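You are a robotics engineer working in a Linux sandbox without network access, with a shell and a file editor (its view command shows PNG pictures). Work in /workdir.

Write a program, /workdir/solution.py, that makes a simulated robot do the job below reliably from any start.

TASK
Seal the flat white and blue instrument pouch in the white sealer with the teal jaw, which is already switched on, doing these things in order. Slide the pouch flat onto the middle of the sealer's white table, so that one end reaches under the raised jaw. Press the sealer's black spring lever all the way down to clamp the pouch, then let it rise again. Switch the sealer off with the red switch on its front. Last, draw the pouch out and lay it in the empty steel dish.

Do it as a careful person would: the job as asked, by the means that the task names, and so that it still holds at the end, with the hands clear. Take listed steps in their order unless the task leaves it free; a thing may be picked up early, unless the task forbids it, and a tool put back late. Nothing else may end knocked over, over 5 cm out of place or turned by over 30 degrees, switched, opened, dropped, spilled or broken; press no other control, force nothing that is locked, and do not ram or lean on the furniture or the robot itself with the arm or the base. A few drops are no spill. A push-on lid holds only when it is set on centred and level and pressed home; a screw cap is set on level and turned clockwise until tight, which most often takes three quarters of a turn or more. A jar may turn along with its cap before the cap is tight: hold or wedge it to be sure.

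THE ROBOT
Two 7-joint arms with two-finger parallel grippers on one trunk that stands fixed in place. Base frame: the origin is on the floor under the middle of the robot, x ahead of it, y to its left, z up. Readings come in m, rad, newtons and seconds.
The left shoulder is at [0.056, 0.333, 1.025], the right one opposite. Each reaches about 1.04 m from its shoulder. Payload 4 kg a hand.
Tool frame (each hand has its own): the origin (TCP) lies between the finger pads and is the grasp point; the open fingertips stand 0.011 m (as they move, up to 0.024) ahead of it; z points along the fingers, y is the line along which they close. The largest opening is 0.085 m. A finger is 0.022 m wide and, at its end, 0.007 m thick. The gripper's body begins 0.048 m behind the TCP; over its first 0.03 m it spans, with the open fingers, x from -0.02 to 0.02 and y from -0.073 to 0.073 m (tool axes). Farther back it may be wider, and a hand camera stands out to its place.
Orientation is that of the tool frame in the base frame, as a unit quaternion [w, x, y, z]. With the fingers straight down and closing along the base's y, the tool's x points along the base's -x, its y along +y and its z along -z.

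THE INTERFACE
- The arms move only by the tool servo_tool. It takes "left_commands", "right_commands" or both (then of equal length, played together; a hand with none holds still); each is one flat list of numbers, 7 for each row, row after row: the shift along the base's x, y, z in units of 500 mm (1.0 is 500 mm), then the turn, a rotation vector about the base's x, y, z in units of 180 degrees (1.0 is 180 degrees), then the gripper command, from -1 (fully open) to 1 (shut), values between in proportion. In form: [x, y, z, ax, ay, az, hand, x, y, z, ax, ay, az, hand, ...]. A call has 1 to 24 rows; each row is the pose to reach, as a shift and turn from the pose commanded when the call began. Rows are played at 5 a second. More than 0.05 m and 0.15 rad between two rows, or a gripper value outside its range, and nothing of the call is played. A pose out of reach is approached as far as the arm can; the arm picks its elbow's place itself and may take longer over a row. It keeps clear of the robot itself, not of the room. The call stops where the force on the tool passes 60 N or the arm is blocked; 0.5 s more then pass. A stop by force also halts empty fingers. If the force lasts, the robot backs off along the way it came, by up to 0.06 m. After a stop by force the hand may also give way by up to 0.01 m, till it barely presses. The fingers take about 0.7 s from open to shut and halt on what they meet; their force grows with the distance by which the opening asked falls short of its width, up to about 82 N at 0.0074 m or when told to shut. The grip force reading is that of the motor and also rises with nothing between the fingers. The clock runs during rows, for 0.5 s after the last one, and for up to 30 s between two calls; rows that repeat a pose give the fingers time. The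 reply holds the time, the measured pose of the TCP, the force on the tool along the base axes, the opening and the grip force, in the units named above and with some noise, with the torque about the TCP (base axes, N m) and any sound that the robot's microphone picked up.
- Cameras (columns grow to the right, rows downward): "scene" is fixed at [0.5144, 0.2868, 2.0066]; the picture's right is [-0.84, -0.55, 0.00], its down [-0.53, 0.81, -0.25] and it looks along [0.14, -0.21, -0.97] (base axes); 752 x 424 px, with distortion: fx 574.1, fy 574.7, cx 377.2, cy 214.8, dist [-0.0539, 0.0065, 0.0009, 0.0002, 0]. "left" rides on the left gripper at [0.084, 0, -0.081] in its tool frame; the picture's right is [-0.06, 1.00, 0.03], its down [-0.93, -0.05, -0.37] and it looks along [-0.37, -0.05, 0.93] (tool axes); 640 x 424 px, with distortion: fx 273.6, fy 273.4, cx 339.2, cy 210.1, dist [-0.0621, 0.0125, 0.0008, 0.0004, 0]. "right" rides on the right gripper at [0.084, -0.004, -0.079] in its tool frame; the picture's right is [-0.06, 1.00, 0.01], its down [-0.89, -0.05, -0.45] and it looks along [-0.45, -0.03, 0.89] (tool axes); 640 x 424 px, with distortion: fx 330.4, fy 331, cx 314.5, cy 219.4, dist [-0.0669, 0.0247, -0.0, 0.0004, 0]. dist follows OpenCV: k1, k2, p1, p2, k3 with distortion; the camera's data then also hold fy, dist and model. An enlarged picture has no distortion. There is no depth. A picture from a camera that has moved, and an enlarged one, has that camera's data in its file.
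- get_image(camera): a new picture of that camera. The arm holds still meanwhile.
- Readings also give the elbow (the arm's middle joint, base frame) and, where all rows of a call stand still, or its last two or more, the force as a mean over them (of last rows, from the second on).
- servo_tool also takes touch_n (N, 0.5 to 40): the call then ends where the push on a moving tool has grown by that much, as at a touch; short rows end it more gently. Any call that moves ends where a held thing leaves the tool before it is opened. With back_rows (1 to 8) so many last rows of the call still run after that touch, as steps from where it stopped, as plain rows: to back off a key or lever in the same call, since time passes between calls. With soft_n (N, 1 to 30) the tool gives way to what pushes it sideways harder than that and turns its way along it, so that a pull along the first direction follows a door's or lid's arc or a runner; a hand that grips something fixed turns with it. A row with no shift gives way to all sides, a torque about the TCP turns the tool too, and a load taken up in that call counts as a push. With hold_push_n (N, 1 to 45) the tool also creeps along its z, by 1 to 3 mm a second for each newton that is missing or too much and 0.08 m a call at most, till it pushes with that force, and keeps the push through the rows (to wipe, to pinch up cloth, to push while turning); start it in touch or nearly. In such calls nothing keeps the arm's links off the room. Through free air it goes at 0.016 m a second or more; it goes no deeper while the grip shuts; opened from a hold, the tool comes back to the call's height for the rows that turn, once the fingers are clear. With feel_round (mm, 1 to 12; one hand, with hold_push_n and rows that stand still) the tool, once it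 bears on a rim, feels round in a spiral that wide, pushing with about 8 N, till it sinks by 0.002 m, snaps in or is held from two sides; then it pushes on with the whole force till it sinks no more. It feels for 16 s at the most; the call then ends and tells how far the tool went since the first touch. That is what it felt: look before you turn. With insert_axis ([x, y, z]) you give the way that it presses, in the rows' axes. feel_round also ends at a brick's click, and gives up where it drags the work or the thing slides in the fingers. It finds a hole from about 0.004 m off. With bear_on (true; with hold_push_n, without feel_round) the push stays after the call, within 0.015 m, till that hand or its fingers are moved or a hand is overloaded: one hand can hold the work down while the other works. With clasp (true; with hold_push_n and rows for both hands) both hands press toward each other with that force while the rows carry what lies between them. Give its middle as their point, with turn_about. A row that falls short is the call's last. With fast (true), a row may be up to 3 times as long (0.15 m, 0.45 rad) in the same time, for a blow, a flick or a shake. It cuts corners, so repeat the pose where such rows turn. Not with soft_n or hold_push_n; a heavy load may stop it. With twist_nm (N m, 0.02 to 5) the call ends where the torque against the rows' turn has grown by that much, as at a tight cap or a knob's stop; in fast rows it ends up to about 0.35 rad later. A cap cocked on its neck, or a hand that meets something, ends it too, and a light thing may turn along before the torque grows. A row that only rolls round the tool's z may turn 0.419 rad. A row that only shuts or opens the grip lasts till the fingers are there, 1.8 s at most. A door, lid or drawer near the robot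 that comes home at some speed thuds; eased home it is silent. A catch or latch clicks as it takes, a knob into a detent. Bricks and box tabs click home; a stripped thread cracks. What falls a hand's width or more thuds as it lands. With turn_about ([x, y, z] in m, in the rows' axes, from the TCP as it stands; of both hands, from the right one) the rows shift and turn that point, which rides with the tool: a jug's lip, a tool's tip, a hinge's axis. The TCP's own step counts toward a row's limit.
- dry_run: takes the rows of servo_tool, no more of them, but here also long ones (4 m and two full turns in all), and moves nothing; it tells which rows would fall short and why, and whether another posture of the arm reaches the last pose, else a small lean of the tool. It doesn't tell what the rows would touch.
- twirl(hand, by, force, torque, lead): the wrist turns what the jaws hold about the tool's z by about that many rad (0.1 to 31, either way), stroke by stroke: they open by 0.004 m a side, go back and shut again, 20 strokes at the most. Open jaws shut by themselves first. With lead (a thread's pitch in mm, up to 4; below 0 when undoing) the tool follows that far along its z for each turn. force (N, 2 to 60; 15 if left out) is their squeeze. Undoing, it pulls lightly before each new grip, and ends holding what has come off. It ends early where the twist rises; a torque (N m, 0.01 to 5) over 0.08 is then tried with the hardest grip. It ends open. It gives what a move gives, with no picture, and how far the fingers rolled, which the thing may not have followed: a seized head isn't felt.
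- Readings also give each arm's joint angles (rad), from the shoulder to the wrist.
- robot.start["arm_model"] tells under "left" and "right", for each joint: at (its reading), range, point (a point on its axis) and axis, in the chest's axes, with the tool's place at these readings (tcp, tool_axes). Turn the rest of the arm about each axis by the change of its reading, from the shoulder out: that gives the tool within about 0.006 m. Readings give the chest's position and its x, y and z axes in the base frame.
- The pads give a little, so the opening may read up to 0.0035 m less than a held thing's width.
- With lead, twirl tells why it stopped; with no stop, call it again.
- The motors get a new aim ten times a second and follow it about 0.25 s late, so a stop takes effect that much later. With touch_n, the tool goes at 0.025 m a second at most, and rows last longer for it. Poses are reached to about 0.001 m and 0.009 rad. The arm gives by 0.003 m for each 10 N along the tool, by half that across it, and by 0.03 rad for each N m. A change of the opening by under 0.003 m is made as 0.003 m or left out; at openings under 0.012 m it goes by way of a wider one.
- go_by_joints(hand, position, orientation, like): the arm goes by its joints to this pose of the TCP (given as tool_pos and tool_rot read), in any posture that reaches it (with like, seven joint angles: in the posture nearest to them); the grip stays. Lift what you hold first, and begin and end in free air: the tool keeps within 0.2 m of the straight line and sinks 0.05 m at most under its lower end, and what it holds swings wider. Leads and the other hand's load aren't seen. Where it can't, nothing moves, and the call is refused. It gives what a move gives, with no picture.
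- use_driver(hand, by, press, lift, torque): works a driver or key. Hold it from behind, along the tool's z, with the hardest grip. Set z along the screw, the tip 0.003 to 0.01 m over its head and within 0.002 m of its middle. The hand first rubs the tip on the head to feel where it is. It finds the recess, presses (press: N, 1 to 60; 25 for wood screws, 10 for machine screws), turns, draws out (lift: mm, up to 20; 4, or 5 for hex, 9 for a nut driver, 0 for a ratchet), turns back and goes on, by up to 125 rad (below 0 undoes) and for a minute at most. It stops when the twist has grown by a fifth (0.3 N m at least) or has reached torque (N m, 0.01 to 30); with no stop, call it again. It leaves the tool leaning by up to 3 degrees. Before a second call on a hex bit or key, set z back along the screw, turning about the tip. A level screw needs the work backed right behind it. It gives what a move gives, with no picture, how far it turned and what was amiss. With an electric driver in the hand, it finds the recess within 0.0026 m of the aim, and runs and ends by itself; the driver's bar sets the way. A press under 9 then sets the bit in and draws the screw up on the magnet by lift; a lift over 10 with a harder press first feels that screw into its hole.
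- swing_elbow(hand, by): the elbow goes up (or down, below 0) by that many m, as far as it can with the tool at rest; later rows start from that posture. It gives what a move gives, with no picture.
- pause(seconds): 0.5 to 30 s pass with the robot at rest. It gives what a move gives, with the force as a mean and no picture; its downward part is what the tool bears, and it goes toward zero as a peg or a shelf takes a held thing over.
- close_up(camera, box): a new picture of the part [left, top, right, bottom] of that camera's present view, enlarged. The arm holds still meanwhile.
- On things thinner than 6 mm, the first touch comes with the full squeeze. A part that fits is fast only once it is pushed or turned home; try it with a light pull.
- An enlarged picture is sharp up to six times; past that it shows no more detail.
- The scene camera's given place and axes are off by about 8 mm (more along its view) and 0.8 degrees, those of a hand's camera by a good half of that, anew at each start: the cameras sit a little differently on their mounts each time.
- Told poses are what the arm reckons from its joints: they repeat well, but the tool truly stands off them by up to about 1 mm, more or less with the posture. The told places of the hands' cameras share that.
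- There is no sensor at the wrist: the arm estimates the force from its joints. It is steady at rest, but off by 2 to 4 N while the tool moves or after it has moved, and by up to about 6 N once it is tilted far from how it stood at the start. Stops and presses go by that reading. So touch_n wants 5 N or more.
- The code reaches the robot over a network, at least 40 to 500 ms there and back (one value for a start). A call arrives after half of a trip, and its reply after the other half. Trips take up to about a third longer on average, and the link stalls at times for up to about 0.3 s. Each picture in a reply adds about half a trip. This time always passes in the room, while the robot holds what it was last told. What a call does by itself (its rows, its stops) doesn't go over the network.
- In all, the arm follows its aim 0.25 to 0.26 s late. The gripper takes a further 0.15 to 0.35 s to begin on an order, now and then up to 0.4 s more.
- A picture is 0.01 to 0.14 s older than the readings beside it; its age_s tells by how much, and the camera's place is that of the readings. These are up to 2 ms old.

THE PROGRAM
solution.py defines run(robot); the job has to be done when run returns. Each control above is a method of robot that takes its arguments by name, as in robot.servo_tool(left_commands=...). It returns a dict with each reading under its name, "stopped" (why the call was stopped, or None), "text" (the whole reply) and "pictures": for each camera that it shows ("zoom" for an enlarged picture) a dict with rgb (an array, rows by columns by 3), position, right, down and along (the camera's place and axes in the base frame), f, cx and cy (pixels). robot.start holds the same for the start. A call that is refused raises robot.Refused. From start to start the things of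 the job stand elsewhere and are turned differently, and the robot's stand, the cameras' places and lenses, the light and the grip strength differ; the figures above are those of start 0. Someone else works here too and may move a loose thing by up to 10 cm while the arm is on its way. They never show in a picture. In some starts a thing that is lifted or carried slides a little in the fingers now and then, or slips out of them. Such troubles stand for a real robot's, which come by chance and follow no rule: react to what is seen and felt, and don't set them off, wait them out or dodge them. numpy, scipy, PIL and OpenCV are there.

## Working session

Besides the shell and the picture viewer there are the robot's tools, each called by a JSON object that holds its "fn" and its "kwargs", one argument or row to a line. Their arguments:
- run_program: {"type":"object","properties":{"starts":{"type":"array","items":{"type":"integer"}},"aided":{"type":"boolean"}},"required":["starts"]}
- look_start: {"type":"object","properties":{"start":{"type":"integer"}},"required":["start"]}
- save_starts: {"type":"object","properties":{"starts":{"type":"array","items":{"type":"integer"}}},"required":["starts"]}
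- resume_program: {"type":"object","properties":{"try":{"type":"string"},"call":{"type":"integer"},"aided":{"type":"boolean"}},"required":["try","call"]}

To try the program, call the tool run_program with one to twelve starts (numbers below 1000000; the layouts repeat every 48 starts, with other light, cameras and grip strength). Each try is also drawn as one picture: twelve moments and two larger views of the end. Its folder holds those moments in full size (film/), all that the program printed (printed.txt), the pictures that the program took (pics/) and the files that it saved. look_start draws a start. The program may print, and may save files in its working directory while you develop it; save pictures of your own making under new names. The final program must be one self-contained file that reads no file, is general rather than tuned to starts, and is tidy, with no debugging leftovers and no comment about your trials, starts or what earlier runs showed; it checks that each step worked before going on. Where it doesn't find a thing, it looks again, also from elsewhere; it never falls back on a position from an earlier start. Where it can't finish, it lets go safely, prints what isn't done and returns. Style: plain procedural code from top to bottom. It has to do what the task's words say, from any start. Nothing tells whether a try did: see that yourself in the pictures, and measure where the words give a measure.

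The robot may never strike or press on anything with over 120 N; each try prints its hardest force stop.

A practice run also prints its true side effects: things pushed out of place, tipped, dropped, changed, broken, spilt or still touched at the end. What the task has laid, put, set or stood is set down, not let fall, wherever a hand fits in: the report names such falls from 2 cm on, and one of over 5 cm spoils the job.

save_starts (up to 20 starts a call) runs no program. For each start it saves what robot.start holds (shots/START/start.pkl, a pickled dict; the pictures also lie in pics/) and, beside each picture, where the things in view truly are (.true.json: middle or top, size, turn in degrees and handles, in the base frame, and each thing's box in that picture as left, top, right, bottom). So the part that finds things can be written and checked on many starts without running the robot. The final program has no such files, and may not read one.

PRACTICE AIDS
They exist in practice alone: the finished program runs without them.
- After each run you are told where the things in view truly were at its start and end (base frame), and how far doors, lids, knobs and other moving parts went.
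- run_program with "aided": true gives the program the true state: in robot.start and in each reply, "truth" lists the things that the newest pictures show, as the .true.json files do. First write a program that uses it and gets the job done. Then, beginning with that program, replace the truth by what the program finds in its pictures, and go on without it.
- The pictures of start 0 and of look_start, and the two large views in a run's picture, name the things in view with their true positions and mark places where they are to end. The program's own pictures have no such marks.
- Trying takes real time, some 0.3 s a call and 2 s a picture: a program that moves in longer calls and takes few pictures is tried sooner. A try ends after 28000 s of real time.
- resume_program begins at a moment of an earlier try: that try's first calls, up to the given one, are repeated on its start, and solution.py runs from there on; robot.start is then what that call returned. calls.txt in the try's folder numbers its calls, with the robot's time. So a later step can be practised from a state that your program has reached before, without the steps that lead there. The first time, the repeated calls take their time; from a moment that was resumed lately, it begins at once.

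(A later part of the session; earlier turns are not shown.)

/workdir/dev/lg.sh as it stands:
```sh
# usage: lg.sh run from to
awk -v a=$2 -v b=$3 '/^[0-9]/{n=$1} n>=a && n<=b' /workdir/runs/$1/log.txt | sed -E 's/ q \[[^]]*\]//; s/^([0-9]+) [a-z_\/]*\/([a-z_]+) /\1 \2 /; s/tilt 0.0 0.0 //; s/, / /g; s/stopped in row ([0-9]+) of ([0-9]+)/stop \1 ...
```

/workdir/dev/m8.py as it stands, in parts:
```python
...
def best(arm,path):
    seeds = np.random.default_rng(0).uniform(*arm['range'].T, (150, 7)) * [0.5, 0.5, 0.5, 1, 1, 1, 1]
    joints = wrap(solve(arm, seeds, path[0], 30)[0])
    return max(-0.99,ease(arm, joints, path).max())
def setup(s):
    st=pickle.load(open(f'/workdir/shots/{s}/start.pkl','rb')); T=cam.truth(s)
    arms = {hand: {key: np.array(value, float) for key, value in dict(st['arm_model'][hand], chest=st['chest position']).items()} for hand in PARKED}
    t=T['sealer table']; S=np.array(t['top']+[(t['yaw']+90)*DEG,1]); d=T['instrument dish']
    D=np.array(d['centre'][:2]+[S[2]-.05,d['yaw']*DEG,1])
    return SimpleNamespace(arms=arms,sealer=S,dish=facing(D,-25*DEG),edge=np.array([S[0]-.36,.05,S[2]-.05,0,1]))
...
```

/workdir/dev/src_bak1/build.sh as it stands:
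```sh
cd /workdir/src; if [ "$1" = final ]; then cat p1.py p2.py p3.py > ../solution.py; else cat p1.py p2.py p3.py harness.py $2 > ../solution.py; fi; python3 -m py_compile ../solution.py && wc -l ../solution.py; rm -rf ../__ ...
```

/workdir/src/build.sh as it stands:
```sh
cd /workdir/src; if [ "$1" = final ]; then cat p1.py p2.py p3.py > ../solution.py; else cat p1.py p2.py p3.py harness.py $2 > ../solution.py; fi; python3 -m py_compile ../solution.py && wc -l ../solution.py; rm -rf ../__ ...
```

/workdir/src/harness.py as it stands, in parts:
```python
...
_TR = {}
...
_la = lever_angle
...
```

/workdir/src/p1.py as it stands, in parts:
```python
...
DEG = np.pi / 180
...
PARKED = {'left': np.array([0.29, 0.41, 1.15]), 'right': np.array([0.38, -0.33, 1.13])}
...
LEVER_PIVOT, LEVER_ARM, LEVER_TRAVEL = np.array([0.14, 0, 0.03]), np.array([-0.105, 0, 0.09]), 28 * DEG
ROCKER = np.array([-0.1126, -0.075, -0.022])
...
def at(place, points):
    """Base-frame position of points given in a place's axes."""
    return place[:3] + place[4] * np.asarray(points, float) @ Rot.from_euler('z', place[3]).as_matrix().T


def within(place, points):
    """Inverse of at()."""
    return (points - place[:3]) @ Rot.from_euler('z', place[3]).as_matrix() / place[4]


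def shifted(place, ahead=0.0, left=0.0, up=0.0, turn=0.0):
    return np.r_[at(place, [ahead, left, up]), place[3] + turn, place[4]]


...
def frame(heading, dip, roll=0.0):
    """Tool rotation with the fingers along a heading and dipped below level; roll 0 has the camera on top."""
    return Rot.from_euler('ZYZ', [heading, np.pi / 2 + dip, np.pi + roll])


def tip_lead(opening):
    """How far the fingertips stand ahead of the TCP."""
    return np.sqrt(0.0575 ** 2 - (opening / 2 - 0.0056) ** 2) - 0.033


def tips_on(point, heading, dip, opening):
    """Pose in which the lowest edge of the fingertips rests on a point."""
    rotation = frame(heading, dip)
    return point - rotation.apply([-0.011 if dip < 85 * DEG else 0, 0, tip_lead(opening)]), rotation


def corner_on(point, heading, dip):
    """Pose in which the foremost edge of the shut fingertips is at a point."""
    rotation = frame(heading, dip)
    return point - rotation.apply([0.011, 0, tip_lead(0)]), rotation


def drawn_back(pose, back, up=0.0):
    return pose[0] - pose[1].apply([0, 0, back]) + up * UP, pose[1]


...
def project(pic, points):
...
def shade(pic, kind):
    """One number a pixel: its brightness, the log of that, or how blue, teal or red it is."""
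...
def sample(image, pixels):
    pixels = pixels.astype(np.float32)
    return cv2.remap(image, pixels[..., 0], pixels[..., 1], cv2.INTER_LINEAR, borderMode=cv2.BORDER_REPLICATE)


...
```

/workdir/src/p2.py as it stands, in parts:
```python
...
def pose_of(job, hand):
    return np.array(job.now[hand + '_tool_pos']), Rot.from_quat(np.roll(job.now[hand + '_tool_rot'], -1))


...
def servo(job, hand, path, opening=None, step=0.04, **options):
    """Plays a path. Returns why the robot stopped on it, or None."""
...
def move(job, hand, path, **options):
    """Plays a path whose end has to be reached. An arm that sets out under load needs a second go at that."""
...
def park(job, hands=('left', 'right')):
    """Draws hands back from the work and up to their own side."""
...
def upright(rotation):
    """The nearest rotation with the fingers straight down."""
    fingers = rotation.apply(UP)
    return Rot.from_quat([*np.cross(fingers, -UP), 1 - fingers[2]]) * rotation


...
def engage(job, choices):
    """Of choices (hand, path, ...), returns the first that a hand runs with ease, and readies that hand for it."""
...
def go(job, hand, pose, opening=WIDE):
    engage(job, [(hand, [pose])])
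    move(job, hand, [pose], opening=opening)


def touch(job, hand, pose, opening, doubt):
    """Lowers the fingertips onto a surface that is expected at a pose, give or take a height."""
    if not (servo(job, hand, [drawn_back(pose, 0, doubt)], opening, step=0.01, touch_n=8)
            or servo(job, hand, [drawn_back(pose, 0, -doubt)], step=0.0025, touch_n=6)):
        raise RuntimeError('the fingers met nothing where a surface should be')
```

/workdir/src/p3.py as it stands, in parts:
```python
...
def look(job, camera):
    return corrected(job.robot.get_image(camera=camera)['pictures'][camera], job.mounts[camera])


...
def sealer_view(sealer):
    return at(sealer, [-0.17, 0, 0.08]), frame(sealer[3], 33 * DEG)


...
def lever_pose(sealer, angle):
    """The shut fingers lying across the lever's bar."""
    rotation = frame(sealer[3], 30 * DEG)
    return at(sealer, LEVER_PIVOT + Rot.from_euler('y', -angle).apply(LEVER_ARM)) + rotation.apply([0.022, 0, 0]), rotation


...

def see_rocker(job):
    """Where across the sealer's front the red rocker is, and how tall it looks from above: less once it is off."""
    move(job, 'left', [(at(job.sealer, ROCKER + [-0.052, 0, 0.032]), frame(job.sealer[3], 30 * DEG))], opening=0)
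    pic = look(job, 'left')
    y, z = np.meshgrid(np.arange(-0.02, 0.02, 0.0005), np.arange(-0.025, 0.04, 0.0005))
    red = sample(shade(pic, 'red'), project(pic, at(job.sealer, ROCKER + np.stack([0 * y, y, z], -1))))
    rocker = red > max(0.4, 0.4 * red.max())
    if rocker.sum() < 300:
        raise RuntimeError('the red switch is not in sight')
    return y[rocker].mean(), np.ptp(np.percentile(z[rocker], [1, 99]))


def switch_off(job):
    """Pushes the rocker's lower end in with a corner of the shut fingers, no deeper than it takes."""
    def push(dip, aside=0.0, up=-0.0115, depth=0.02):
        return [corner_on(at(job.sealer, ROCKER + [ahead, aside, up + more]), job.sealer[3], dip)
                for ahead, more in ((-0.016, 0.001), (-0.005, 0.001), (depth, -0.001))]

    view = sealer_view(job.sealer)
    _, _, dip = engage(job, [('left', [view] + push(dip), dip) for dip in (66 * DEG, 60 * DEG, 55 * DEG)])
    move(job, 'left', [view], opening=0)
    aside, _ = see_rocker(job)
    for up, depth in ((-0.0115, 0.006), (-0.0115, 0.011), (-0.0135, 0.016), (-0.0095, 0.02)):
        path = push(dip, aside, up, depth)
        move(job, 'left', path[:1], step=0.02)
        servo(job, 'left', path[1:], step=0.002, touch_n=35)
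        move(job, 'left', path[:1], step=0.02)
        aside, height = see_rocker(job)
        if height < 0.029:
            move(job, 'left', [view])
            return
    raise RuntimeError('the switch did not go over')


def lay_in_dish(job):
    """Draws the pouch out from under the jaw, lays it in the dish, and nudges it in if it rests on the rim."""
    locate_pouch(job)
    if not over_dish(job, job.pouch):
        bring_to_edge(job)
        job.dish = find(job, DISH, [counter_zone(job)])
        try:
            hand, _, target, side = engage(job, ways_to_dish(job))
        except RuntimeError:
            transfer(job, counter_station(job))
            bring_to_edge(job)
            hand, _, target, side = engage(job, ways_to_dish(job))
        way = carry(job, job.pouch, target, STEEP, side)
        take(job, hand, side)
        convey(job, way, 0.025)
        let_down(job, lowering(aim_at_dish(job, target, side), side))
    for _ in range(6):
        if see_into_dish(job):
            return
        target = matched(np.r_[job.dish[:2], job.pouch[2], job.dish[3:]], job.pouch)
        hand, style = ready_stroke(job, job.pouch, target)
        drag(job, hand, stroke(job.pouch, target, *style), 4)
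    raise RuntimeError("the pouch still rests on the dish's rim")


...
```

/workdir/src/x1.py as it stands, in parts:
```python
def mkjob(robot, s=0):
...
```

View /workdir/view/a.png

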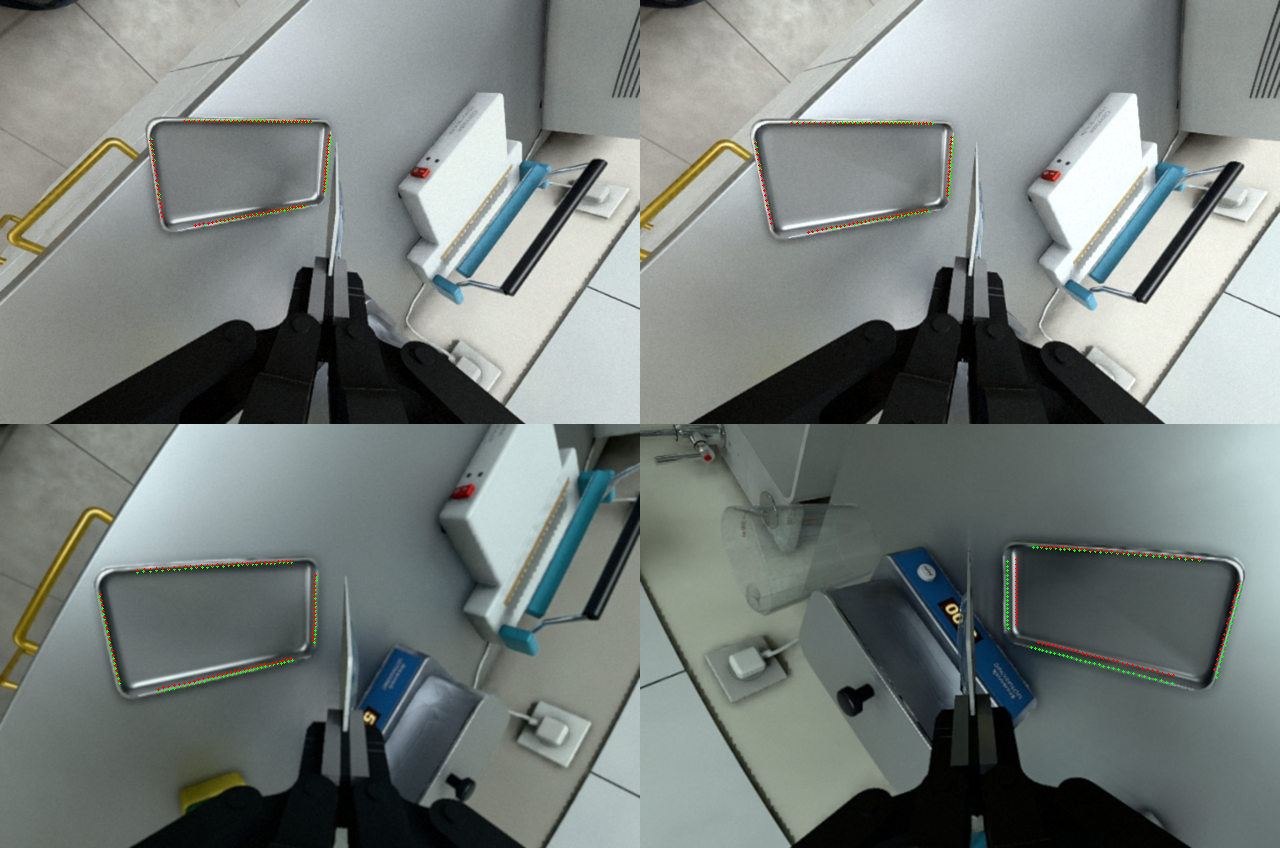

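```bash
cd /workdir && (cat src/xb.py; cat <<'EOF'

def _run(robot):
    job = mkjob(robot); h = 'left'
    def S():
        t = _TR['sealer table']; return np.array(t['top'] + [(t['yaw'] + 90) * DEG, 1])
    sw = lambda: _TR['pouch sealer power switch']
    def P(piv, a, u, dip): return corner_on(at(piv, [a, 0, u]), piv[3], dip * DEG)
    for z0, slope, dip in [(-.0115, 0, 60), (-.009, 1, 60), (-.0105, .7, 60), (-.007, 1.3, 60), (-.012, 0.5, 60)]:
        piv = np.r_[sw()['pivot'], S()[3:]]
        move(job, h, [P(piv, -.018, z0, dip)] * 2, step=.01); move(job, h, [P(piv, -.011, z0, dip)] * 2, step=.003); F0 = np.array(job.now['left_ft_force']); out = []
        for a in np.arange(-.006, .012, .002):
            servo(job, h, [P(piv, a, z0, dip)] * 2, step=.004) if a < -.005 else servo(job, h, [(pose_of(job, h)[0] + at(piv, [.002, 0, -.002 * slope]) - piv[:3], pose_of(job, h)[1])] * 2)
            p, R = pose_of(job, h); c = within(piv, p + R.apply([.011, 0, tip_lead(0)])) * 1000; F = np.array(job.now['left_ft_force']) - F0
            out.append('[%.1f %.1f F %.0f %.0f a %.0f]' % (c[0], c[2], -F[0], F[2], sw()['now']) + ('c' if job.now.get('heard') else ''))
            if sw()['now'] < -10 or np.linalg.norm(np.array(sw()['pivot']) - piv[:3]) > .003: break
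        move(job, h, [P(piv, -.02, z0, dip)], step=.01)
        print(z0, slope, dip, *out, 'after', sw()['now'], np.round(np.array(sw()['pivot']) - piv[:3], 3)[0])
        piv = np.r_[sw()['pivot'], S()[3:]]
        for d in (.008, .013):
            if sw()['now'] < 10:
                move(job, h, [P(piv, -.018, .0095, 60)], step=.01)
                servo(job, h, [P(piv, -.005, .0095, 60), P(piv, d, .015, 60)], step=.003); move(job, h, [P(piv, -.02, .0095, 60)], step=.01)
        if sw()['now'] < 10: print('cannot reset'); break
EOF
) > src/x1.py; sh src/build.sh dev x1.py
```

```text
1087 ../solution.py
```

{"fn": "resume_program", "kwargs": {
  "try": "022_start21",
  "call": 130,
  "aided": true
}}

```text
start 21: the program ran to its end; ended at 311 s after 47 calls; force stops 0; side effects: none; picture: runs/023_start21/film.png
truly, at the start (base frame, m): instrument pouch middle [0.741, 0.285, 0.857], turned 173.0 degrees; sealer table top [0.902, 0.064, 0.903], turned -94.0 degrees; sealer lever middle [0.963, 0.059, 0.978], turned to -0.0 degrees (shut 0.0, open 28.0); pouch sealer power switch middle [0.788, -0.003, 0.881], turned to 12.0 degrees (shut -12.0, open 12.0); instrument dish middle [0.71, -0.231, 0.861], turned 132.0 degrees; autoclave power switch middle [0.694, 0.476, 1.022], turned to -12.0 degrees (shut -12.0, open 12.0); autoclave start button middle [0.69, 0.426, 1.023], slid to -0.0 (shut 0.0, open 0.003)
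truly, at the end (base frame, m): instrument pouch middle [0.913, 0.06, 0.907], turned 92.0 degrees; sealer table top [0.919, 0.059, 0.903], turned -89.0 degrees; sealer lever middle [0.98, 0.061, 0.978], turned to -0.0 degrees (shut 0.0, open 28.0); pouch sealer power switch middle [0.812, -0.018, 0.88], turned to -12.0 degrees (shut -12.0, open 12.0); instrument dish middle [0.71, -0.231, 0.861], turned 132.0 degrees; pouch sealer middle [0.944, 0.06, 0.903], turned -89.0 degrees; cleaning drawer middle [0.768, 0.184, 0.71], slid to 0.0 (shut 0.0, open 0.45); ultrasonic bath middle [0.889, -0.307, 0.918], turned -94.0 degrees; ultrasonic bath lid middle [0.886, -0.306, 0.988], turned to -0.0 degrees (shut 0.0, open 100.0); glove drawer middle [0.729, -0.314, 0.71], slid to 0.0 (shut 0.0, open 0.45); pouch sealer cord middle [1.115, -0.144, 0.883]; sponge middle [0.648, -0.498, 0.869]; pouch sealer plug middle [1.135, -0.196, 1.003], turned -94.0 degrees
truly, parts that move: sealer lever turns from 0 (shut) to 28 (open) degrees: -0 at the start, -0 to 26.6 on the way, -0 at the end; pouch sealer power switch turns from -12 (shut) to 12 (open) degrees: 12 at the start, -12 to 12 on the way, -12 at the end; autoclave power switch turns from -12 (shut) to 12 (open) degrees: -12 at the start, -12 to -12 on the way, -12 at the end; autoclave start button slides from 0 (shut) to 3 (open) mm: -0 at the start, -0 to -0 on the way, -0 at the end; cleaning drawer slides from 0 (shut) to 450 (open) mm: 0 at the start, 0 to 0 on the way, 0 at the end; autoclave vent valve turns from 0 (shut) to 90 (open) degrees: 0 at the start, 0 to 0 on the way, 0 at the end; ultrasonic bath lid turns from 0 (shut) to 100 (open) degrees: -0 at the start, -0 to -0 on the way, -0 at the end; glove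 drawer slides from 0 (shut) to 450 (open) mm: 0 at the start, 0 to 0 on the way, 0 at the end
-0.0115 0 60 [-7.5 -11.2 F 4 2 a 12] [-7.0 -11.1 F 8 4 a 11] [-5.1 -10.8 F 8 3 a 11] [-3.8 -10.5 F 9 3 a 11] after 12.0 0.003
-0.009 1 60 [-6.4 -8.7 F 2 2 a 12] [-6.2 -8.8 F 8 5 a 11] [-4.4 -8.7 F 8 6 a 11] [-2.7 -10.0 F 9 6 a 11] after 12.0 0.004
-0.0105 0.7 60 [-7.2 -10.0 F 2 1 a 12] [-7.1 -10.1 F 8 4 a 11] [-4.4 -10.0 F 8 5 a 11] after 12.0 0.003
-0.007 1.3 60 [-7.0 -6.9 F 4 0 a 12] [-7.0 -7.1 F 10 3 a 11] [-4.8 -7.1 F 10 6 a 11] [-3.1 -8.5 F 10 7 a 11] after 12.0 0.004
-0.012 0.5 60 [-7.9 -11.8 F 4 2 a 11] [-7.9 -11.9 F 9 4 a 11] [-6.1 -11.7 F 12 4 a 11] [-1.2 -14.1 F 0 0 a -12]c after -11.8 0.003
cannot reset
```

```bash
cd /workdir && python3 - <<'EOF'
p=open('src/p3.py').read()
i=p.index('def see_rocker'); j=p.index('def lay_in_dish')
p=p[:i]+'''def see_rocker(job):
    """Where across the sealer's front the red rocker is, and how tall it looks from above: less once it is off."""
    pic = look(job, 'right')
    y, z = np.meshgrid(np.arange(-0.03, 0.03, 0.0005), np.arange(-0.05, 0.09, 0.0005))
    red = sample(shade(pic, 'red'), project(pic, at(job.sealer, ROCKER + np.stack([0 * y, y, z], -1))))
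    count, labels, stats, _ = cv2.connectedComponentsWithStats(np.uint8(red > max(0.4, 0.4 * red.max())))
    rocker = np.isin(labels, [i for i in range(1, count) if stats[i, cv2.CC_STAT_AREA] > 100])
    if rocker.sum() < 300:
        raise RuntimeError('the red switch is not in sight')
    return y[rocker].mean(), np.ptp(np.percentile(z[rocker], [1, 99]))


def rocker_push(sealer, turn, dip, aside=0.0, up=-0.0115, depth=0.015):
    """From a view of the rocker to pushing its lower end in with the right corner of the shut fingertips."""
    return [(at(sealer, ROCKER + [-0.052, 0.01, 0.032]), frame(sealer[3] + turn, 30 * DEG))] + [
        corner_on(at(sealer, ROCKER + [ahead - 0.007 * np.sin(turn), aside + 0.005, up + more]), sealer[3] + turn, dip)
        for ahead, more in ((-0.016, 0.001), (-0.005, 0.001), (depth, -0.001))]


def switch_off(job):
    """Holds the sealer down with the left hand, so that it can't slide, and tips the rocker with the right."""
    park(job)
    _, path, style = engage(job, [('right', rocker_push(job.sealer, *style), style)
                                  for style in np.radians([(20, 62), (32, 58), (40, 50)])])
    hold = tips_on(at(job.sealer, [-0.05, 0.08, 0]), job.sealer[3], 45 * DEG, 0)
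    go(job, 'left', drawn_back(hold, 0, 0.04), 0)
    touch(job, 'left', hold, 0, 0.008)
    servo(job, 'left', [pose_of(job, 'left')] * 8, hold_push_n=25, insert_axis=[0, 0, -1], bear_on=True)
    move(job, 'right', [drawn_back(path[0], 0.06, 0.03), path[0]], opening=0)
    aside, _ = see_rocker(job)
    for up, depth in ((-0.0115, 0.005), (-0.0115, 0.011), (-0.0135, 0.013), (-0.0095, 0.018)):
        path = rocker_push(job.sealer, *style, aside, up, depth)
        move(job, 'right', path[1:2], step=0.02)
        servo(job, 'right', path[2:], step=0.002, touch_n=35)
        move(job, 'right', path[1::-1], step=0.02)
        aside, height = see_rocker(job)
        if height < 0.029:
            park(job)
            return
    raise RuntimeError('the switch did not go over')


'''+p[j:]
open('src/p3.py','w').write(p)
EOF
cat > dev/z5.py <<'EOF'
from m8 import *
def one(s):
    job=setup(s); S=job.sealer
    out='%2d S %.2f %.2f %3.0f |'%(s,S[0],S[1],S[3]/DEG)
    for st in np.radians([(20, 62), (32, 58), (40, 50)]):
        path=rocker_push(S,*st); out+=' %5.2f'%best(job.arms['right'],[(PARKED['right'],upright(path[0][1]))]+path)
    hold = tips_on(at(S, [-0.05, 0.08, 0]), S[3], 45 * DEG, 0)
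    out+=' | %5.2f'%best(job.arms['left'],[(PARKED['left'],upright(hold[1])),hold])
    return out
if __name__=='__main__':
    with Pool(4) as p: r=p.map(one,range(36))
    for a,b in zip(r[:18],r[18:]): print(a,'    ',b)
EOF
cd dev && OMP_NUM_THREADS=1 python3 z5.py
```

```text
 0 S 0.84 0.28   2 |  0.19  0.38  0.41 |  0.43      18 S 0.91 0.14  -6 |  0.38  0.41  0.43 |  0.39
 1 S 0.84 0.12  -2 |  0.45  0.47  0.48 |  0.43      19 S 0.86 0.23   5 |  0.38  0.41  0.43 |  0.43
 2 S 0.85 0.21   0 |  0.40  0.43  0.44 |  0.43      20 S 0.84 0.26   4 |  0.37  0.41  0.43 |  0.44
 3 S 0.86 0.23   3 |  0.37  0.40  0.43 |  0.43      21 S 0.90 0.06  -4 |  0.43  0.44  0.45 |  0.39
 4 S 0.86 0.17  -2 |  0.41  0.43  0.45 |  0.42      22 S 0.83 0.10 -18 |  0.44  0.46  0.49 |  0.42
 5 S 0.82 0.14  14 |  0.46  0.46  0.45 |  0.43      23 S 0.86 0.16  -2 |  0.43  0.45  0.46 |  0.42
 6 S 0.86 0.27   6 |  0.19  0.37  0.40 |  0.43      24 S 0.87 0.09  -5 |  0.44  0.46  0.47 |  0.40
 7 S 0.85 0.15   0 |  0.43  0.45  0.46 |  0.42      25 S 0.88 0.12 -15 |  0.40  0.44  0.46 |  0.40
 8 S 0.89 0.09  -7 |  0.43  0.45  0.46 |  0.40      26 S 0.84 0.21   4 |  0.41  0.43  0.45 |  0.43
 9 S 0.87 0.20   1 |  0.39  0.41  0.44 |  0.42      27 S 0.89 0.13  -6 |  0.40  0.43  0.45 |  0.40
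10 S 0.87 0.19   3 |  0.39  0.42  0.43 |  0.42      28 S 0.88 0.14   1 |  0.41  0.43  0.44 |  0.41
11 S 0.83 0.16   2 |  0.45  0.47  0.47 |  0.44      29 S 0.83 0.20   5 |  0.42  0.44  0.46 |  0.44
12 S 0.88 0.05  -7 |  0.45  0.47  0.48 |  0.40      30 S 0.83 0.21   1 |  0.41  0.43  0.45 |  0.43
13 S 0.87 0.23   2 |  0.30  0.39  0.41 |  0.42      31 S 0.81 0.23 -11 |  0.39  0.42  0.45 |  0.43
14 S 0.81 0.25   6 |  0.41  0.43  0.45 |  0.45      32 S 0.85 0.25   3 |  0.34  0.40  0.42 |  0.43
15 S 0.86 0.21   1 |  0.38  0.41  0.43 |  0.42      33 S 0.83 0.28   4 |  0.33  0.39  0.42 |  0.44
16 S 0.83 0.22   2 |  0.41  0.43  0.45 |  0.43      34 S 0.90 0.09  -6 |  0.43  0.45  0.46 |  0.40
17 S 0.86 0.14  -4 |  0.43  0.45  0.46 |  0.42      35 S 0.86 0.19  -1 |  0.40  0.42  0.44 |  0.42
```

```bash
cd /workdir && python3 - <<'EOF'
p=open('src/p3.py').read()
i=p.index('def see_rocker'); j=p.index('def lay_in_dish')
p=p[:i]+'''def see_rocker(job):
    """Where across the sealer's front the red rocker is, and how tall it looks from above: less once it is off."""
    pic = look(job, 'right')
    y, z = np.meshgrid(np.arange(-0.02, 0.02, 0.0005), np.arange(-0.04, 0.06, 0.0005))
    red = sample(shade(pic, 'red'), project(pic, at(job.sealer, ROCKER + np.stack([0 * y, y, z], -1))))
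    rocker = red > max(0.4, 0.4 * red.max())
    if rocker.sum() < 300 or rocker[[0, -1]].sum() > 10:
        raise RuntimeError('the red switch is not in sight')
    return y[rocker].mean(), np.ptp(np.percentile(z[rocker], [1, 99]))


def rocker_push(sealer, aside=0.0, up=-0.0115, depth=0.018):
    """From a view of the rocker to pushing its lower end in with the right corner of the shut fingertips."""
    heading = sealer[3] + 30 * DEG
    return [(at(sealer, ROCKER + [-0.052, 0.01, 0.032]), frame(heading, 30 * DEG))] + [
        corner_on(at(sealer, ROCKER + [ahead - 0.0035, aside + 0.005, up + more]), heading, 58 * DEG)
        for ahead, more in ((-0.016, 0.001), (-0.005, 0.001), (depth, -0.001))]


def switch_off(job):
    """Holds the sealer down with the left hand, so that it can't slide, and tips the rocker with the right."""
    path = rocker_push(job.sealer)
    approach = [drawn_back(path[0], 0.06, 0.03), path[0]]
    hold = tips_on(at(job.sealer, [-0.05, 0.08, 0]), job.sealer[3], 45 * DEG, 0)
    park(job)
    engage(job, [('right', approach + path[1:])])
    go(job, 'left', drawn_back(hold, 0, 0.04), 0)
    touch(job, 'left', hold, 0, 0.008)
    servo(job, 'left', [pose_of(job, 'left')] * 8, hold_push_n=22, insert_axis=[0, 0, -1], bear_on=True)
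    move(job, 'right', approach, opening=0)
    aside, _ = see_rocker(job)
    for up, depth in ((-0.0115, 0.005), (-0.0115, 0.011), (-0.0135, 0.013), (-0.0095, 0.018)):
        path = rocker_push(job.sealer, aside, up, depth)
        move(job, 'right', path[1:2], step=0.02)
        servo(job, 'right', path[2:], step=0.002, touch_n=35)
        move(job, 'right', path[1::-1], step=0.02)
        aside, height = see_rocker(job)
        if height < 0.029:
            move(job, 'right', approach[:1])
            park(job)
            return
    raise RuntimeError('the switch did not go over')


'''+p[j:]
open('src/p3.py','w').write(p)
EOF
(cat src/xb.py; cat <<'EOF'

def _run(robot):
    job = mkjob(robot); h = 'left'
    def show(tag):
        print(tag, np.round(pose_of(job, h)[0], 4), job.now['left_ft_force'], job.now['left_torque'], 'lever', _TR['sealer lever']['now'], 'est %.1f' % (_la(job) / DEG), job.now.get('heard'), (job.now['stopped'] or '')[:60], _TR['sealer table']['top'], np.round(job.now['left_joint angles'], 2).tolist())
    show('begin')
    for push in (25, 27, 29, 31, 33):
        s = servo(job, h, [pose_of(job, h)] * 8, hold_push_n=push, insert_axis=[0, 0, -1]); show(push)
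        if s: break
    for i in range(14):
        s = servo(job, h, [drawn_back(pose_of(job, h), 0, -.004 if i < 5 else -.002)] * 2); show('step')
        if s or job.now['left_ft_force'][2] > 45: break
EOF
) > src/x1.py; sh src/build.sh dev x1.py
```

```text
1086 ../solution.py
```

{"fn": "resume_program", "kwargs": {
  "try": "022_start21",
  "call": 113,
  "aided": true
}}

```text
start 21: the program ran to its end; ended at 249 s after 19 calls; force stops 0; side effects: sealer bar is still touched; picture: runs/024_start21/film.png
truly, at the start (base frame, m): instrument pouch middle [0.741, 0.285, 0.857], turned 173.0 degrees; sealer table top [0.902, 0.064, 0.903], turned -94.0 degrees; sealer lever middle [0.963, 0.059, 0.978], turned to -0.0 degrees (shut 0.0, open 28.0); pouch sealer power switch middle [0.788, -0.003, 0.881], turned to 12.0 degrees (shut -12.0, open 12.0); instrument dish middle [0.71, -0.231, 0.861], turned 132.0 degrees; autoclave power switch middle [0.694, 0.476, 1.022], turned to -12.0 degrees (shut -12.0, open 12.0); autoclave start button middle [0.69, 0.426, 1.023], slid to -0.0 (shut 0.0, open 0.003)
truly, at the end (base frame, m): instrument pouch middle [0.891, 0.065, 0.907], turned 86.0 degrees; sealer lever middle [0.948, 0.06, 0.95], turned to 18.6 degrees (shut 0.0, open 28.0); pouch sealer power switch middle [0.783, -0.002, 0.881], turned to 12.0 degrees (shut -12.0, open 12.0); instrument dish middle [0.71, -0.231, 0.861], turned 132.0 degrees; pouch sealer middle [0.922, 0.062, 0.903], turned -94.0 degrees; pouch sealer cord middle [1.097, -0.149, 0.883]; autoclave plug middle [1.172, 0.273, 1.003], turned -94.0 degrees; pouch sealer plug middle [1.135, -0.196, 1.003], turned -94.0 degrees; cleaning drawer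 middle [0.768, 0.184, 0.71], slid to 0.0 (shut 0.0, open 0.45); autoclave cord middle [1.139, 0.33, 0.882]; ultrasonic bath lid middle [0.886, -0.306, 0.988], turned to -0.0 degrees (shut 0.0, open 100.0); ultrasonic bath middle [0.889, -0.307, 0.918], turned -94.0 degrees; sponge middle [0.648, -0.498, 0.869]; autoclave start button middle [0.69, 0.426, 1.023], slid to -0.0 (shut 0.0, open 0.003)
truly, parts that move: sealer lever turns from 0 (shut) to 28 (open) degrees: -0 at the start, -0 to 27.4 on the way, 18.6 at the end; pouch sealer power switch turns from -12 (shut) to 12 (open) degrees: 12 at the start, 12 to 12 on the way, 12 at the end; autoclave power switch turns from -12 (shut) to 12 (open) degrees: -12 at the start, -12 to -12 on the way, -12 at the end; autoclave start button slides from 0 (shut) to 3 (open) mm: -0 at the start, -0 to -0 on the way, -0 at the end; cleaning drawer slides from 0 (shut) to 450 (open) mm: 0 at the start, 0 to 0 on the way, 0 at the end; autoclave vent valve turns from 0 (shut) to 90 (open) degrees: 0 at the start, 0 to 0 on the way, 0 at the end; ultrasonic bath lid turns from 0 (shut) to 100 (open) degrees: -0 at the start, -0 to -0 on the way, -0 at the end; glove drawer slides from 0 (shut) to 450 (open) mm: 0 at the start, 0 to 0 on the way, 0 at the end
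.46, 0.99, 0.16, 0.97, 0.82, 0.27, -1.07]
29 [0.9236 0.0611 0.9999] [10.7, -0.3, 17.5] [-0.19, 0.33, -0.05] lever 18.7 est 20.3 thud stopped in row 8 (left hand): the arm was blocked; the comma [0.898, 0.064, 0.903] [0.46, 0.98, 0.17, 0.96, 0.82, 0.26, -1.07]
step [0.9236 0.0611 1.    ] [8.3, -0.4, 19.6] [-0.06, 0.59, -0.02] lever 18.7 est 20.3 None  [0.898, 0.064, 0.903] [0.47, 0.98, 0.18, 0.97, 0.82, 0.25, -1.08]
step [0.9235 0.0608 0.9978] [6.4, -0.2, 20.4] [-0.1, 0.53, -0.06] lever 19.6 est 21.2 None  [0.898, 0.064, 0.903] [0.47, 0.98, 0.19, 0.97, 0.82, 0.24, -1.09]
step [0.9239 0.0607 0.9943] [5.9, 1.3, 22.5] [-0.26, 0.7, -0.08] lever 20.8 est 22.5 None  [0.898, 0.064, 0.903] [0.48, 0.99, 0.2, 0.97, 0.82, 0.24, -1.09]
step [0.9236 0.0606 0.9913] [6.7, 0.3, 22.1] [-0.08, 0.6, 0.09] lever 22.0 est 23.8 None  [0.898, 0.064, 0.903] [0.48, 0.99, 0.21, 0.98, 0.82, 0.23, -1.1]
step [0.9231 0.0607 0.9885] [5.7, 0.9, 24.1] [-0.16, 0.73, -0.05] lever 23.1 est 25.0 None  [0.898, 0.064, 0.903] [0.49, 0.99, 0.22, 0.98, 0.82, 0.22, -1.12]
step [0.9237 0.0603 0.9867] [6.2, 1.4, 23.6] [-0.24, 0.61, -0.23] lever 23.6 est 25.6 None  [0.898, 0.064, 0.903] [0.49, 1.0, 0.22, 0.98, 0.82, 0.22, -1.12]
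step [0.9235 0.0604 0.9851] [6.6, 1.0, 24.0] [-0.19, 0.65, -0.12] lever 24.2 est 26.3 None  [0.898, 0.064, 0.903] [0.49, 1.0, 0.23, 0.98, 0.82, 0.21, -1.12]
step [0.9231 0.0604 0.9836] [6.9, 0.9, 24.0] [-0.22, 0.55, -0.18] lever 24.9 est 27.0 None  [0.898, 0.064, 0.903] [0.49, 1.0, 0.24, 0.99, 0.82, 0.2, -1.13]
step [0.923  0.0604 0.9818] [3.9, 0.1, 25.8] [0.09, 0.58, 0.01] lever 25.6 est 27.8 None  [0.898, 0.064, 0.903] [0.49, 1.0, 0.24, 0.99, 0.82, 0.21, -1.13]
step [0.9227 0.0603 0.9809] [3.3, 0.6, 26.9] [0.05, 0.69, -0.04] lever 26.0 est 28.2 None  [0.898, 0.064, 0.903] [0.5, 1.0, 0.24, 0.99, 0.82, 0.2, -1.13]
step [0.9222 0.0604 0.9794] [3.0, 0.4, 26.9] [0.0, 0.71, 0.0] lever 26.6 est 28.9 None  [0.898, 0.064, 0.903] [0.5, 1.0, 0.25, 0.99, 0.82, 0.2, -1.14]
step [0.922  0.0606 0.9778] [2.7, 1.1, 27.6] [0.07, 0.78, 0.06] lever 27.4 est 29.6 None  [0.898, 0.064, 0.903] [0.5, 1.0, 0.26, 1.0, 0.82, 0.19, -1.14]
step [0.922  0.0606 0.9778] [0.8, 2.0, 29.3] [0.09, 0.81, 0.09] lever 27.4 est 29.6 None  [0.898, 0.064, 0.903] [0.5, 1.0, 0.26, 1.0, 0.82, 0.19, -1.14]
step [0.9267 0.0604 0.9983] [11.8, -0.1, 17.5] [-0.21, 0.47, -0.18] lever 18.7 est 20.5 None stopped in row 2 (left hand): the arm was blocked; the comma [0.897, 0.064, 0.903] [0.5, 0.99, 0.25, 0.98, 0.81, 0.2, -1.12]
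```

```bash
cd /workdir && head -4 runs/024_start21/printed.txt; grep -h "blocked" runs/024_start21/log.txt | cut -c100-400
```

```text
begin [0.9199 0.0623 0.9937] [8.1, 2.3, 23.1] [-0.15, 0.47, 0.0] lever 22.6 est 23.2 None  [0.902, 0.064, 0.903] [0.45, 0.98, 0.13, 0.96, 0.82, 0.29, -1.05]
25 [0.9195 0.0618 0.9899] [8.7, 2.9, 23.9] [-0.22, 0.52, -0.01] lever 24.1 est 24.8 None  [0.902, 0.064, 0.903] [0.46, 0.98, 0.14, 0.96, 0.82, 0.28, -1.06]
27 [0.9197 0.0614 0.9851] [7.8, 1.3, 24.6] [-0.17, 0.54, 0.2] lever 25.8 est 26.7 None  [0.902, 0.064, 0.903] [0.46, 0.99, 0.16, 0.97, 0.82, 0.27, -1.07]
29 [0.9236 0.0611 0.9999] [10.7, -0.3, 17.5] [-0.19, 0.33, -0.05] lever 18.7 est 20.3 thud stopped in row 8 (left hand): the arm was blocked; the comma [0.898, 0.064, 0.903] [0.46, 0.98, 0.17, 0.96, 0.82, 0.26, -1.07]
 0.3, -1.1] thud stopped in row 8 (left hand): the arm was blocked; the commanded pose is now the measured one
, 0.2, -1.1]  stopped in row 2 (left hand): the arm was blocked; the commanded pose is now the measured one
```

```bash
cd /workdir && (cat src/xb.py; cat <<'EOF'

def _run(robot):
    job = mkjob(robot); h = 'left'
    def show(tag):
        print(tag, np.round(pose_of(job, h)[0], 4), job.now['left_ft_force'], 'lever', _TR['sealer lever']['now'], 'est %.1f' % (_la(job) / DEG), repr(job.now.get('heard')), (job.now['stopped'] or '')[:60], _TR['pouch sealer power switch']['pivot'])
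    for push in (29, 34, 39, 44):
        s = servo(job, h, [pose_of(job, h)] * 10, hold_push_n=push, insert_axis=[0, 0, -1], bear_on=True); show(push)
    arc = [lever_pose(job.sealer, angle) for angle in np.linspace(-8 * DEG, LEVER_TRAVEL - 3 * DEG, 5)]
    approach = [sealer_view(job.sealer), lever_pose(shifted(job.sealer, -0.1), -8 * DEG), arc[0]]
    for pose in arc[-2::-1]:
        servo(job, 'left', [pose], step=0.008); show('up')
    move(job, 'left', approach[::-1])
    switch_off(job)
EOF
) > src/x1.py; sh src/build.sh dev x1.py
```

```text
1087 ../solution.py
```

{"fn": "resume_program", "kwargs": {
  "try": "022_start21",
  "call": 113,
  "aided": true
}}

```text
start 21: the program crashed; ended at 228 s after 2 calls; force stops 0; side effects: sealer bar is still touched; sealer bar was not taken as far as it goes; picture: runs/025_start21/film.png
truly, at the start (base frame, m): instrument pouch middle [0.741, 0.285, 0.857], turned 173.0 degrees; sealer table top [0.902, 0.064, 0.903], turned -94.0 degrees; sealer lever middle [0.963, 0.059, 0.978], turned to -0.0 degrees (shut 0.0, open 28.0); pouch sealer power switch middle [0.788, -0.003, 0.881], turned to 12.0 degrees (shut -12.0, open 12.0); instrument dish middle [0.71, -0.231, 0.861], turned 132.0 degrees; autoclave power switch middle [0.694, 0.476, 1.022], turned to -12.0 degrees (shut -12.0, open 12.0); autoclave start button middle [0.69, 0.426, 1.023], slid to -0.0 (shut 0.0, open 0.003)
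truly, at the end (base frame, m): instrument pouch middle [0.896, 0.065, 0.907], turned 86.0 degrees; sealer lever middle [0.951, 0.06, 0.944], turned to 22.6 degrees (shut 0.0, open 28.0); instrument dish middle [0.71, -0.231, 0.861], turned 132.0 degrees; pouch sealer middle [0.927, 0.062, 0.903], turned -94.0 degrees; pouch sealer cord middle [1.099, -0.15, 0.883]; autoclave plug middle [1.172, 0.273, 1.003], turned -94.0 degrees; pouch sealer plug middle [1.135, -0.196, 1.003], turned -94.0 degrees; cleaning drawer middle [0.768, 0.184, 0.71], slid to 0.0 (shut 0.0, open 0.45); autoclave cord middle [1.139, 0.33, 0.882]; ultrasonic bath lid middle [0.886, -0.306, 0.988], turned to -0.0 degrees (shut 0.0, open 100.0); ultrasonic bath middle [0.889, -0.307, 0.918], turned -94.0 degrees; sponge middle [0.648, -0.498, 0.869]
truly, parts that move: sealer lever turns from 0 (shut) to 28 (open) degrees: -0 at the start, -0 to 22.6 on the way, 22.6 at the end; pouch sealer power switch turns from -12 (shut) to 12 (open) degrees: 12 at the start, 12 to 12 on the way, 12 at the end; autoclave power switch turns from -12 (shut) to 12 (open) degrees: -12 at the start, -12 to -12 on the way, -12 at the end; autoclave start button slides from 0 (shut) to 3 (open) mm: -0 at the start, -0 to -0 on the way, -0 at the end; cleaning drawer slides from 0 (shut) to 450 (open) mm: 0 at the start, 0 to 0 on the way, 0 at the end; ultrasonic bath lid turns from 0 (shut) to 100 (open) degrees: -0 at the start, -0 to -0 on the way, -0 at the end
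Traceback (most recent call last):
  File "solution.py", line 1052, in run
    try: _run(_Proxy(robot))
         ~~~~^^^^^^^^^^^^^^^
  File "solution.py", line 1077, in _run
    job = mkjob(robot); h = 'left'
  File "solution.py", line 1066, in mkjob
    t = _TR['sealer table']; job.sealer = np.array(t['top'] + [(t['yaw'] + 90) * DEG, 1])
        ~~~^^^^^^^^^^^^^^^^
KeyError: 'sealer table'
```

```bash
cd /workdir && sh dev/lg.sh 025_start21 11 60 | grep -v TRUE
```

```text
(no output)
```

```bash
cd /workdir && sed -i "s/t = _TR\['sealer table'\]; job.sealer/t = _TR.get('sealer table', dict(top=[.902, .064, .903], yaw=-94.3)); job.sealer/" src/x1.py; sh src/build.sh dev x1.py
```

```text
1087 ../solution.py
```

{"fn": "resume_program", "kwargs": {
  "try": "022_start21",
  "call": 113,
  "aided": true
}}

```text
start 21: the program crashed; ended at 231 s after 3 calls; force stops 0; side effects: sealer bar is still touched; picture: runs/026_start21/film.png
truly, at the start (base frame, m): instrument pouch middle [0.741, 0.285, 0.857], turned 173.0 degrees; sealer table top [0.902, 0.064, 0.903], turned -94.0 degrees; sealer lever middle [0.963, 0.059, 0.978], turned to -0.0 degrees (shut 0.0, open 28.0); pouch sealer power switch middle [0.788, -0.003, 0.881], turned to 12.0 degrees (shut -12.0, open 12.0); instrument dish middle [0.71, -0.231, 0.861], turned 132.0 degrees; autoclave power switch middle [0.694, 0.476, 1.022], turned to -12.0 degrees (shut -12.0, open 12.0); autoclave start button middle [0.69, 0.426, 1.023], slid to -0.0 (shut 0.0, open 0.003)
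truly, at the end (base frame, m): instrument pouch middle [0.896, 0.065, 0.907], turned 86.0 degrees; sealer lever middle [0.951, 0.06, 0.937], turned to 26.9 degrees (shut 0.0, open 28.0); instrument dish middle [0.71, -0.231, 0.861], turned 132.0 degrees; pouch sealer middle [0.927, 0.062, 0.903], turned -94.0 degrees; pouch sealer cord middle [1.099, -0.15, 0.883]; autoclave plug middle [1.172, 0.273, 1.003], turned -94.0 degrees; pouch sealer plug middle [1.135, -0.196, 1.003], turned -94.0 degrees; cleaning drawer middle [0.768, 0.184, 0.71], slid to 0.0 (shut 0.0, open 0.45); autoclave cord middle [1.139, 0.33, 0.882]; ultrasonic bath lid middle [0.886, -0.306, 0.988], turned to -0.0 degrees (shut 0.0, open 100.0); ultrasonic bath middle [0.889, -0.307, 0.918], turned -94.0 degrees; sponge middle [0.648, -0.498, 0.869]
truly, parts that move: sealer lever turns from 0 (shut) to 28 (open) degrees: -0 at the start, -0 to 26.9 on the way, 26.9 at the end; pouch sealer power switch turns from -12 (shut) to 12 (open) degrees: 12 at the start, 12 to 12 on the way, 12 at the end; autoclave power switch turns from -12 (shut) to 12 (open) degrees: -12 at the start, -12 to -12 on the way, -12 at the end; autoclave start button slides from 0 (shut) to 3 (open) mm: -0 at the start, -0 to -0 on the way, -0 at the end; cleaning drawer slides from 0 (shut) to 450 (open) mm: 0 at the start, 0 to 0 on the way, 0 at the end; ultrasonic bath lid turns from 0 (shut) to 100 (open) degrees: -0 at the start, -0 to -0 on the way, -0 at the end
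Traceback (most recent call last):
  File "solution.py", line 1052, in run
    try: _run(_Proxy(robot))
         ~~~~^^^^^^^^^^^^^^^
  File "solution.py", line 1081, in _run
    s = servo(job, h, [pose_of(job, h)] * 10, hold_push_n=push, insert_axis=[0, 0, -1], bear_on=True); show(push)
                                                                                                       ~~~~^^^^^^
  File "solution.py", line 1079, in show
    print(tag, np.round(pose_of(job, h)[0], 4), job.now['left_ft_force'], 'lever', _TR['sealer lever']['now'], 'est %.1f' % (_la(job) / DEG), repr(job.now.get('heard')), (job.now['stopped'] or '')[:60], _TR['pouch sealer power switch']['pivot'])
                                                                                                                                                                                                           ~~~^^^^^^^^^^^^^^^^^^^^^^^^^^^^^
KeyError: 'pouch sealer power switch'
```

```bash
cd /workdir && sh dev/lg.sh 026_start21 11 60 | grep -v TRUE
```

```text
(no output)
```

```bash
cd /workdir && sed -i "s/, _TR\['pouch sealer power switch'\]\['pivot'\])/)/" src/x1.py; sh src/build.sh dev x1.py
```

```text
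1087 ../solution.py
```

{"fn": "resume_program", "kwargs": {
  "try": "022_start21",
  "call": 113,
  "aided": true
}}

```text
start 21: the program ran to its end; ended at 294 s after 36 calls; force stops 0; side effects: none; picture: runs/027_start21/film.png
truly, at the start (base frame, m): instrument pouch middle [0.741, 0.285, 0.857], turned 173.0 degrees; sealer table top [0.902, 0.064, 0.903], turned -94.0 degrees; sealer lever middle [0.963, 0.059, 0.978], turned to -0.0 degrees (shut 0.0, open 28.0); pouch sealer power switch middle [0.788, -0.003, 0.881], turned to 12.0 degrees (shut -12.0, open 12.0); instrument dish middle [0.71, -0.231, 0.861], turned 132.0 degrees; autoclave power switch middle [0.694, 0.476, 1.022], turned to -12.0 degrees (shut -12.0, open 12.0); autoclave start button middle [0.69, 0.426, 1.023], slid to -0.0 (shut 0.0, open 0.003)
truly, at the end (base frame, m): instrument pouch middle [0.895, 0.065, 0.907], turned 86.0 degrees; sealer table top [0.901, 0.064, 0.903], turned -94.0 degrees; sealer lever middle [0.962, 0.06, 0.978], turned to -0.0 degrees (shut 0.0, open 28.0); instrument dish middle [0.71, -0.231, 0.861], turned 132.0 degrees; sponge middle [0.648, -0.498, 0.869]
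truly, parts that move: sealer lever turns from 0 (shut) to 28 (open) degrees: -0 at the start, -0 to 26.7 on the way, -0 at the end; pouch sealer power switch turns from -12 (shut) to 12 (open) degrees: 12 at the start, -12 to 12 on the way, -12 at the end; autoclave power switch turns from -12 (shut) to 12 (open) degrees: -12 at the start, -12 to -12 on the way, -12 at the end; autoclave start button slides from 0 (shut) to 3 (open) mm: -0 at the start, -0 to -0 on the way, -0 at the end; cleaning drawer slides from 0 (shut) to 450 (open) mm: 0 at the start, 0 to 0 on the way, 0 at the end; ultrasonic bath lid turns from 0 (shut) to 100 (open) degrees: -0 at the start, -0 to -0 on the way, -0 at the end; glove drawer slides from 0 (shut) to 450 (open) mm: 0 at the start, 0 to 0 on the way, 0 at the end
29 [0.9197 0.0612 0.9826] [8.3, 1.3, 26.9] lever 26.7 est 27.7 'thud' 
34 [0.9256 0.0604 1.0001] [10.9, 0.1, 17.7] lever 18.4 est 20.0 None stopped in row 10 (left hand): the arm was blocked; the comm
39 [0.9269 0.0601 0.9972] [12.6, -1.6, 15.9] lever 19.2 est 21.0 None stopped in row 10 (left hand): the arm was blocked; the comm
44 [0.9264 0.0602 0.9987] [10.8, -1.0, 17.8] lever 18.7 est 20.4 None stopped in row 10 (left hand): the arm was blocked (hand on 
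up [0.9287 0.0603 1.0025] [18.2, -3.6, 12.2] lever 16.6 est 18.5 None 
up [0.9336 0.0621 1.0196] [13.1, -3.5, 8.4] lever 9.4 est 11.1 None 
up [0.9457 0.0616 1.037 ] [7.9, -3.1, 5.0] lever 0.6 est 2.2 None 
up [0.9596 0.0598 1.0527] [5.3, -0.5, -0.7] lever -0.0 est -6.6 None
```

```bash
cd /workdir && sh dev/lg.sh 027_start21 11 60 | grep -v TRUE
```

```text
11 l 248.7 [0.733 0.0768 0.9809] F [4.0 -1.2 0.8] o 0.0 31.6 
12 park l 249.9 [0.7164 0.0786 1.0608] F [4.7 -0.4 0.0] o 0.0 31.9 
13 park l 253.2 [0.2901 0.4096 1.1503] F [0.4 -0.2 -0.9] o 0.0 31.3 
16 go l 257.4 [0.8492 0.1471 0.9682] F [2.0 0.1 1.1] o 0.0 31.6 
17 touch l 259.4 [0.8484 0.149 0.9347] F [2.5 0.7 1.6] o 0.0 31.7 
18 touch l 261.4 [0.8488 0.1485 0.9274] F [2.7 -0.8 2.3] o 0.0 31.8 stopped in row 6 (left hand): the force on the tool changed by as much as was aske
19 switch_off l 263.6 [0.8489 0.1485 0.9272] F [-5.3 1.8 21.4] o 0.0 31.7 
20 switch_off r 267.1 [0.7331 0.0121 0.9129] F [-1.3 0.3 1.2] o 0.0 33.7 
21 look get_image right P [0.892 0.065 0.907] 176.0 0 [0.903 0.912] D [0.71 -0.231 0.861] 132.0
 ROCKER [0.0004 0.042 ] 12.0 [0.785 -0.003 0.881]
22 switch_off r 269.6 [0.7461 -0.0054 0.8851] F [-1.2 0.4 -1.5] o 0.0 34.0 
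23 switch_off r 272.3 [0.7605 -0.0063 0.886] F [-15.4 -2.4 5.6] o 0.0 33.9 
24 switch_off r 274.2 [0.7382 0.0109 0.9109] F [-2.8 0.9 0.7] o 0.0 34.0 
25 switch_off r 275.0 [0.7331 0.0117 0.9117] F [-2.2 0.3 1.0] o 0.0 33.4 
26 look get_image right P [0.895 0.065 0.907] 176.0 0 [0.903 0.912] D [0.71 -0.231 0.861] 132.0
 ROCKER [0.0001 0.0395] 12.0 [0.788 -0.003 0.881]
27 switch_off r 276.8 [0.7448 -0.0061 0.8854] F [-2.5 -0.2 -0.2] o 0.0 33.9 
28 switch_off r 280.4 [0.7657 -0.0059 0.8823] F [-14.9 -2.4 2.4] o 0.0 33.7 click 
29 switch_off r 282.5 [0.7393 0.0105 0.9143] F [-0.4 1.0 2.4] o 0.0 33.7 
30 switch_off r 283.3 [0.7336 0.0113 0.9131] F [-2.0 1.4 -0.7] o 0.0 34.1 
31 look get_image right P [0.895 0.065 0.907] 176.0 0 [0.903 0.912] D [0.71 -0.231 0.861] 132.0
 ROCKER [-0.0003 0.026 ] -12.0 [0.789 -0.003 0.881]
32 switch_off r 284.5 [0.6858 -0.0107 0.9727] F [-1.3 -0.8 0.7] o 0.0 33.5 
33 park l 286.0 [0.8341 0.1507 1.04] F [2.3 -1.0 1.4] o 0.0 32.0 
34 park l 289.8 [0.289 0.4102 1.1501] F [0.3 0.1 -0.2] o 0.0 31.3 
35 park r 290.8 [0.6704 -0.0186 1.0398] F [-2.8 1.7 -0.2] o 0.0 34.5 
36 park r 293.5 [0.3804 -0.329 1.1307] F [-0.5 -0.5 -0.9] o 0.0 33.6 
cpu 0.207787724
```

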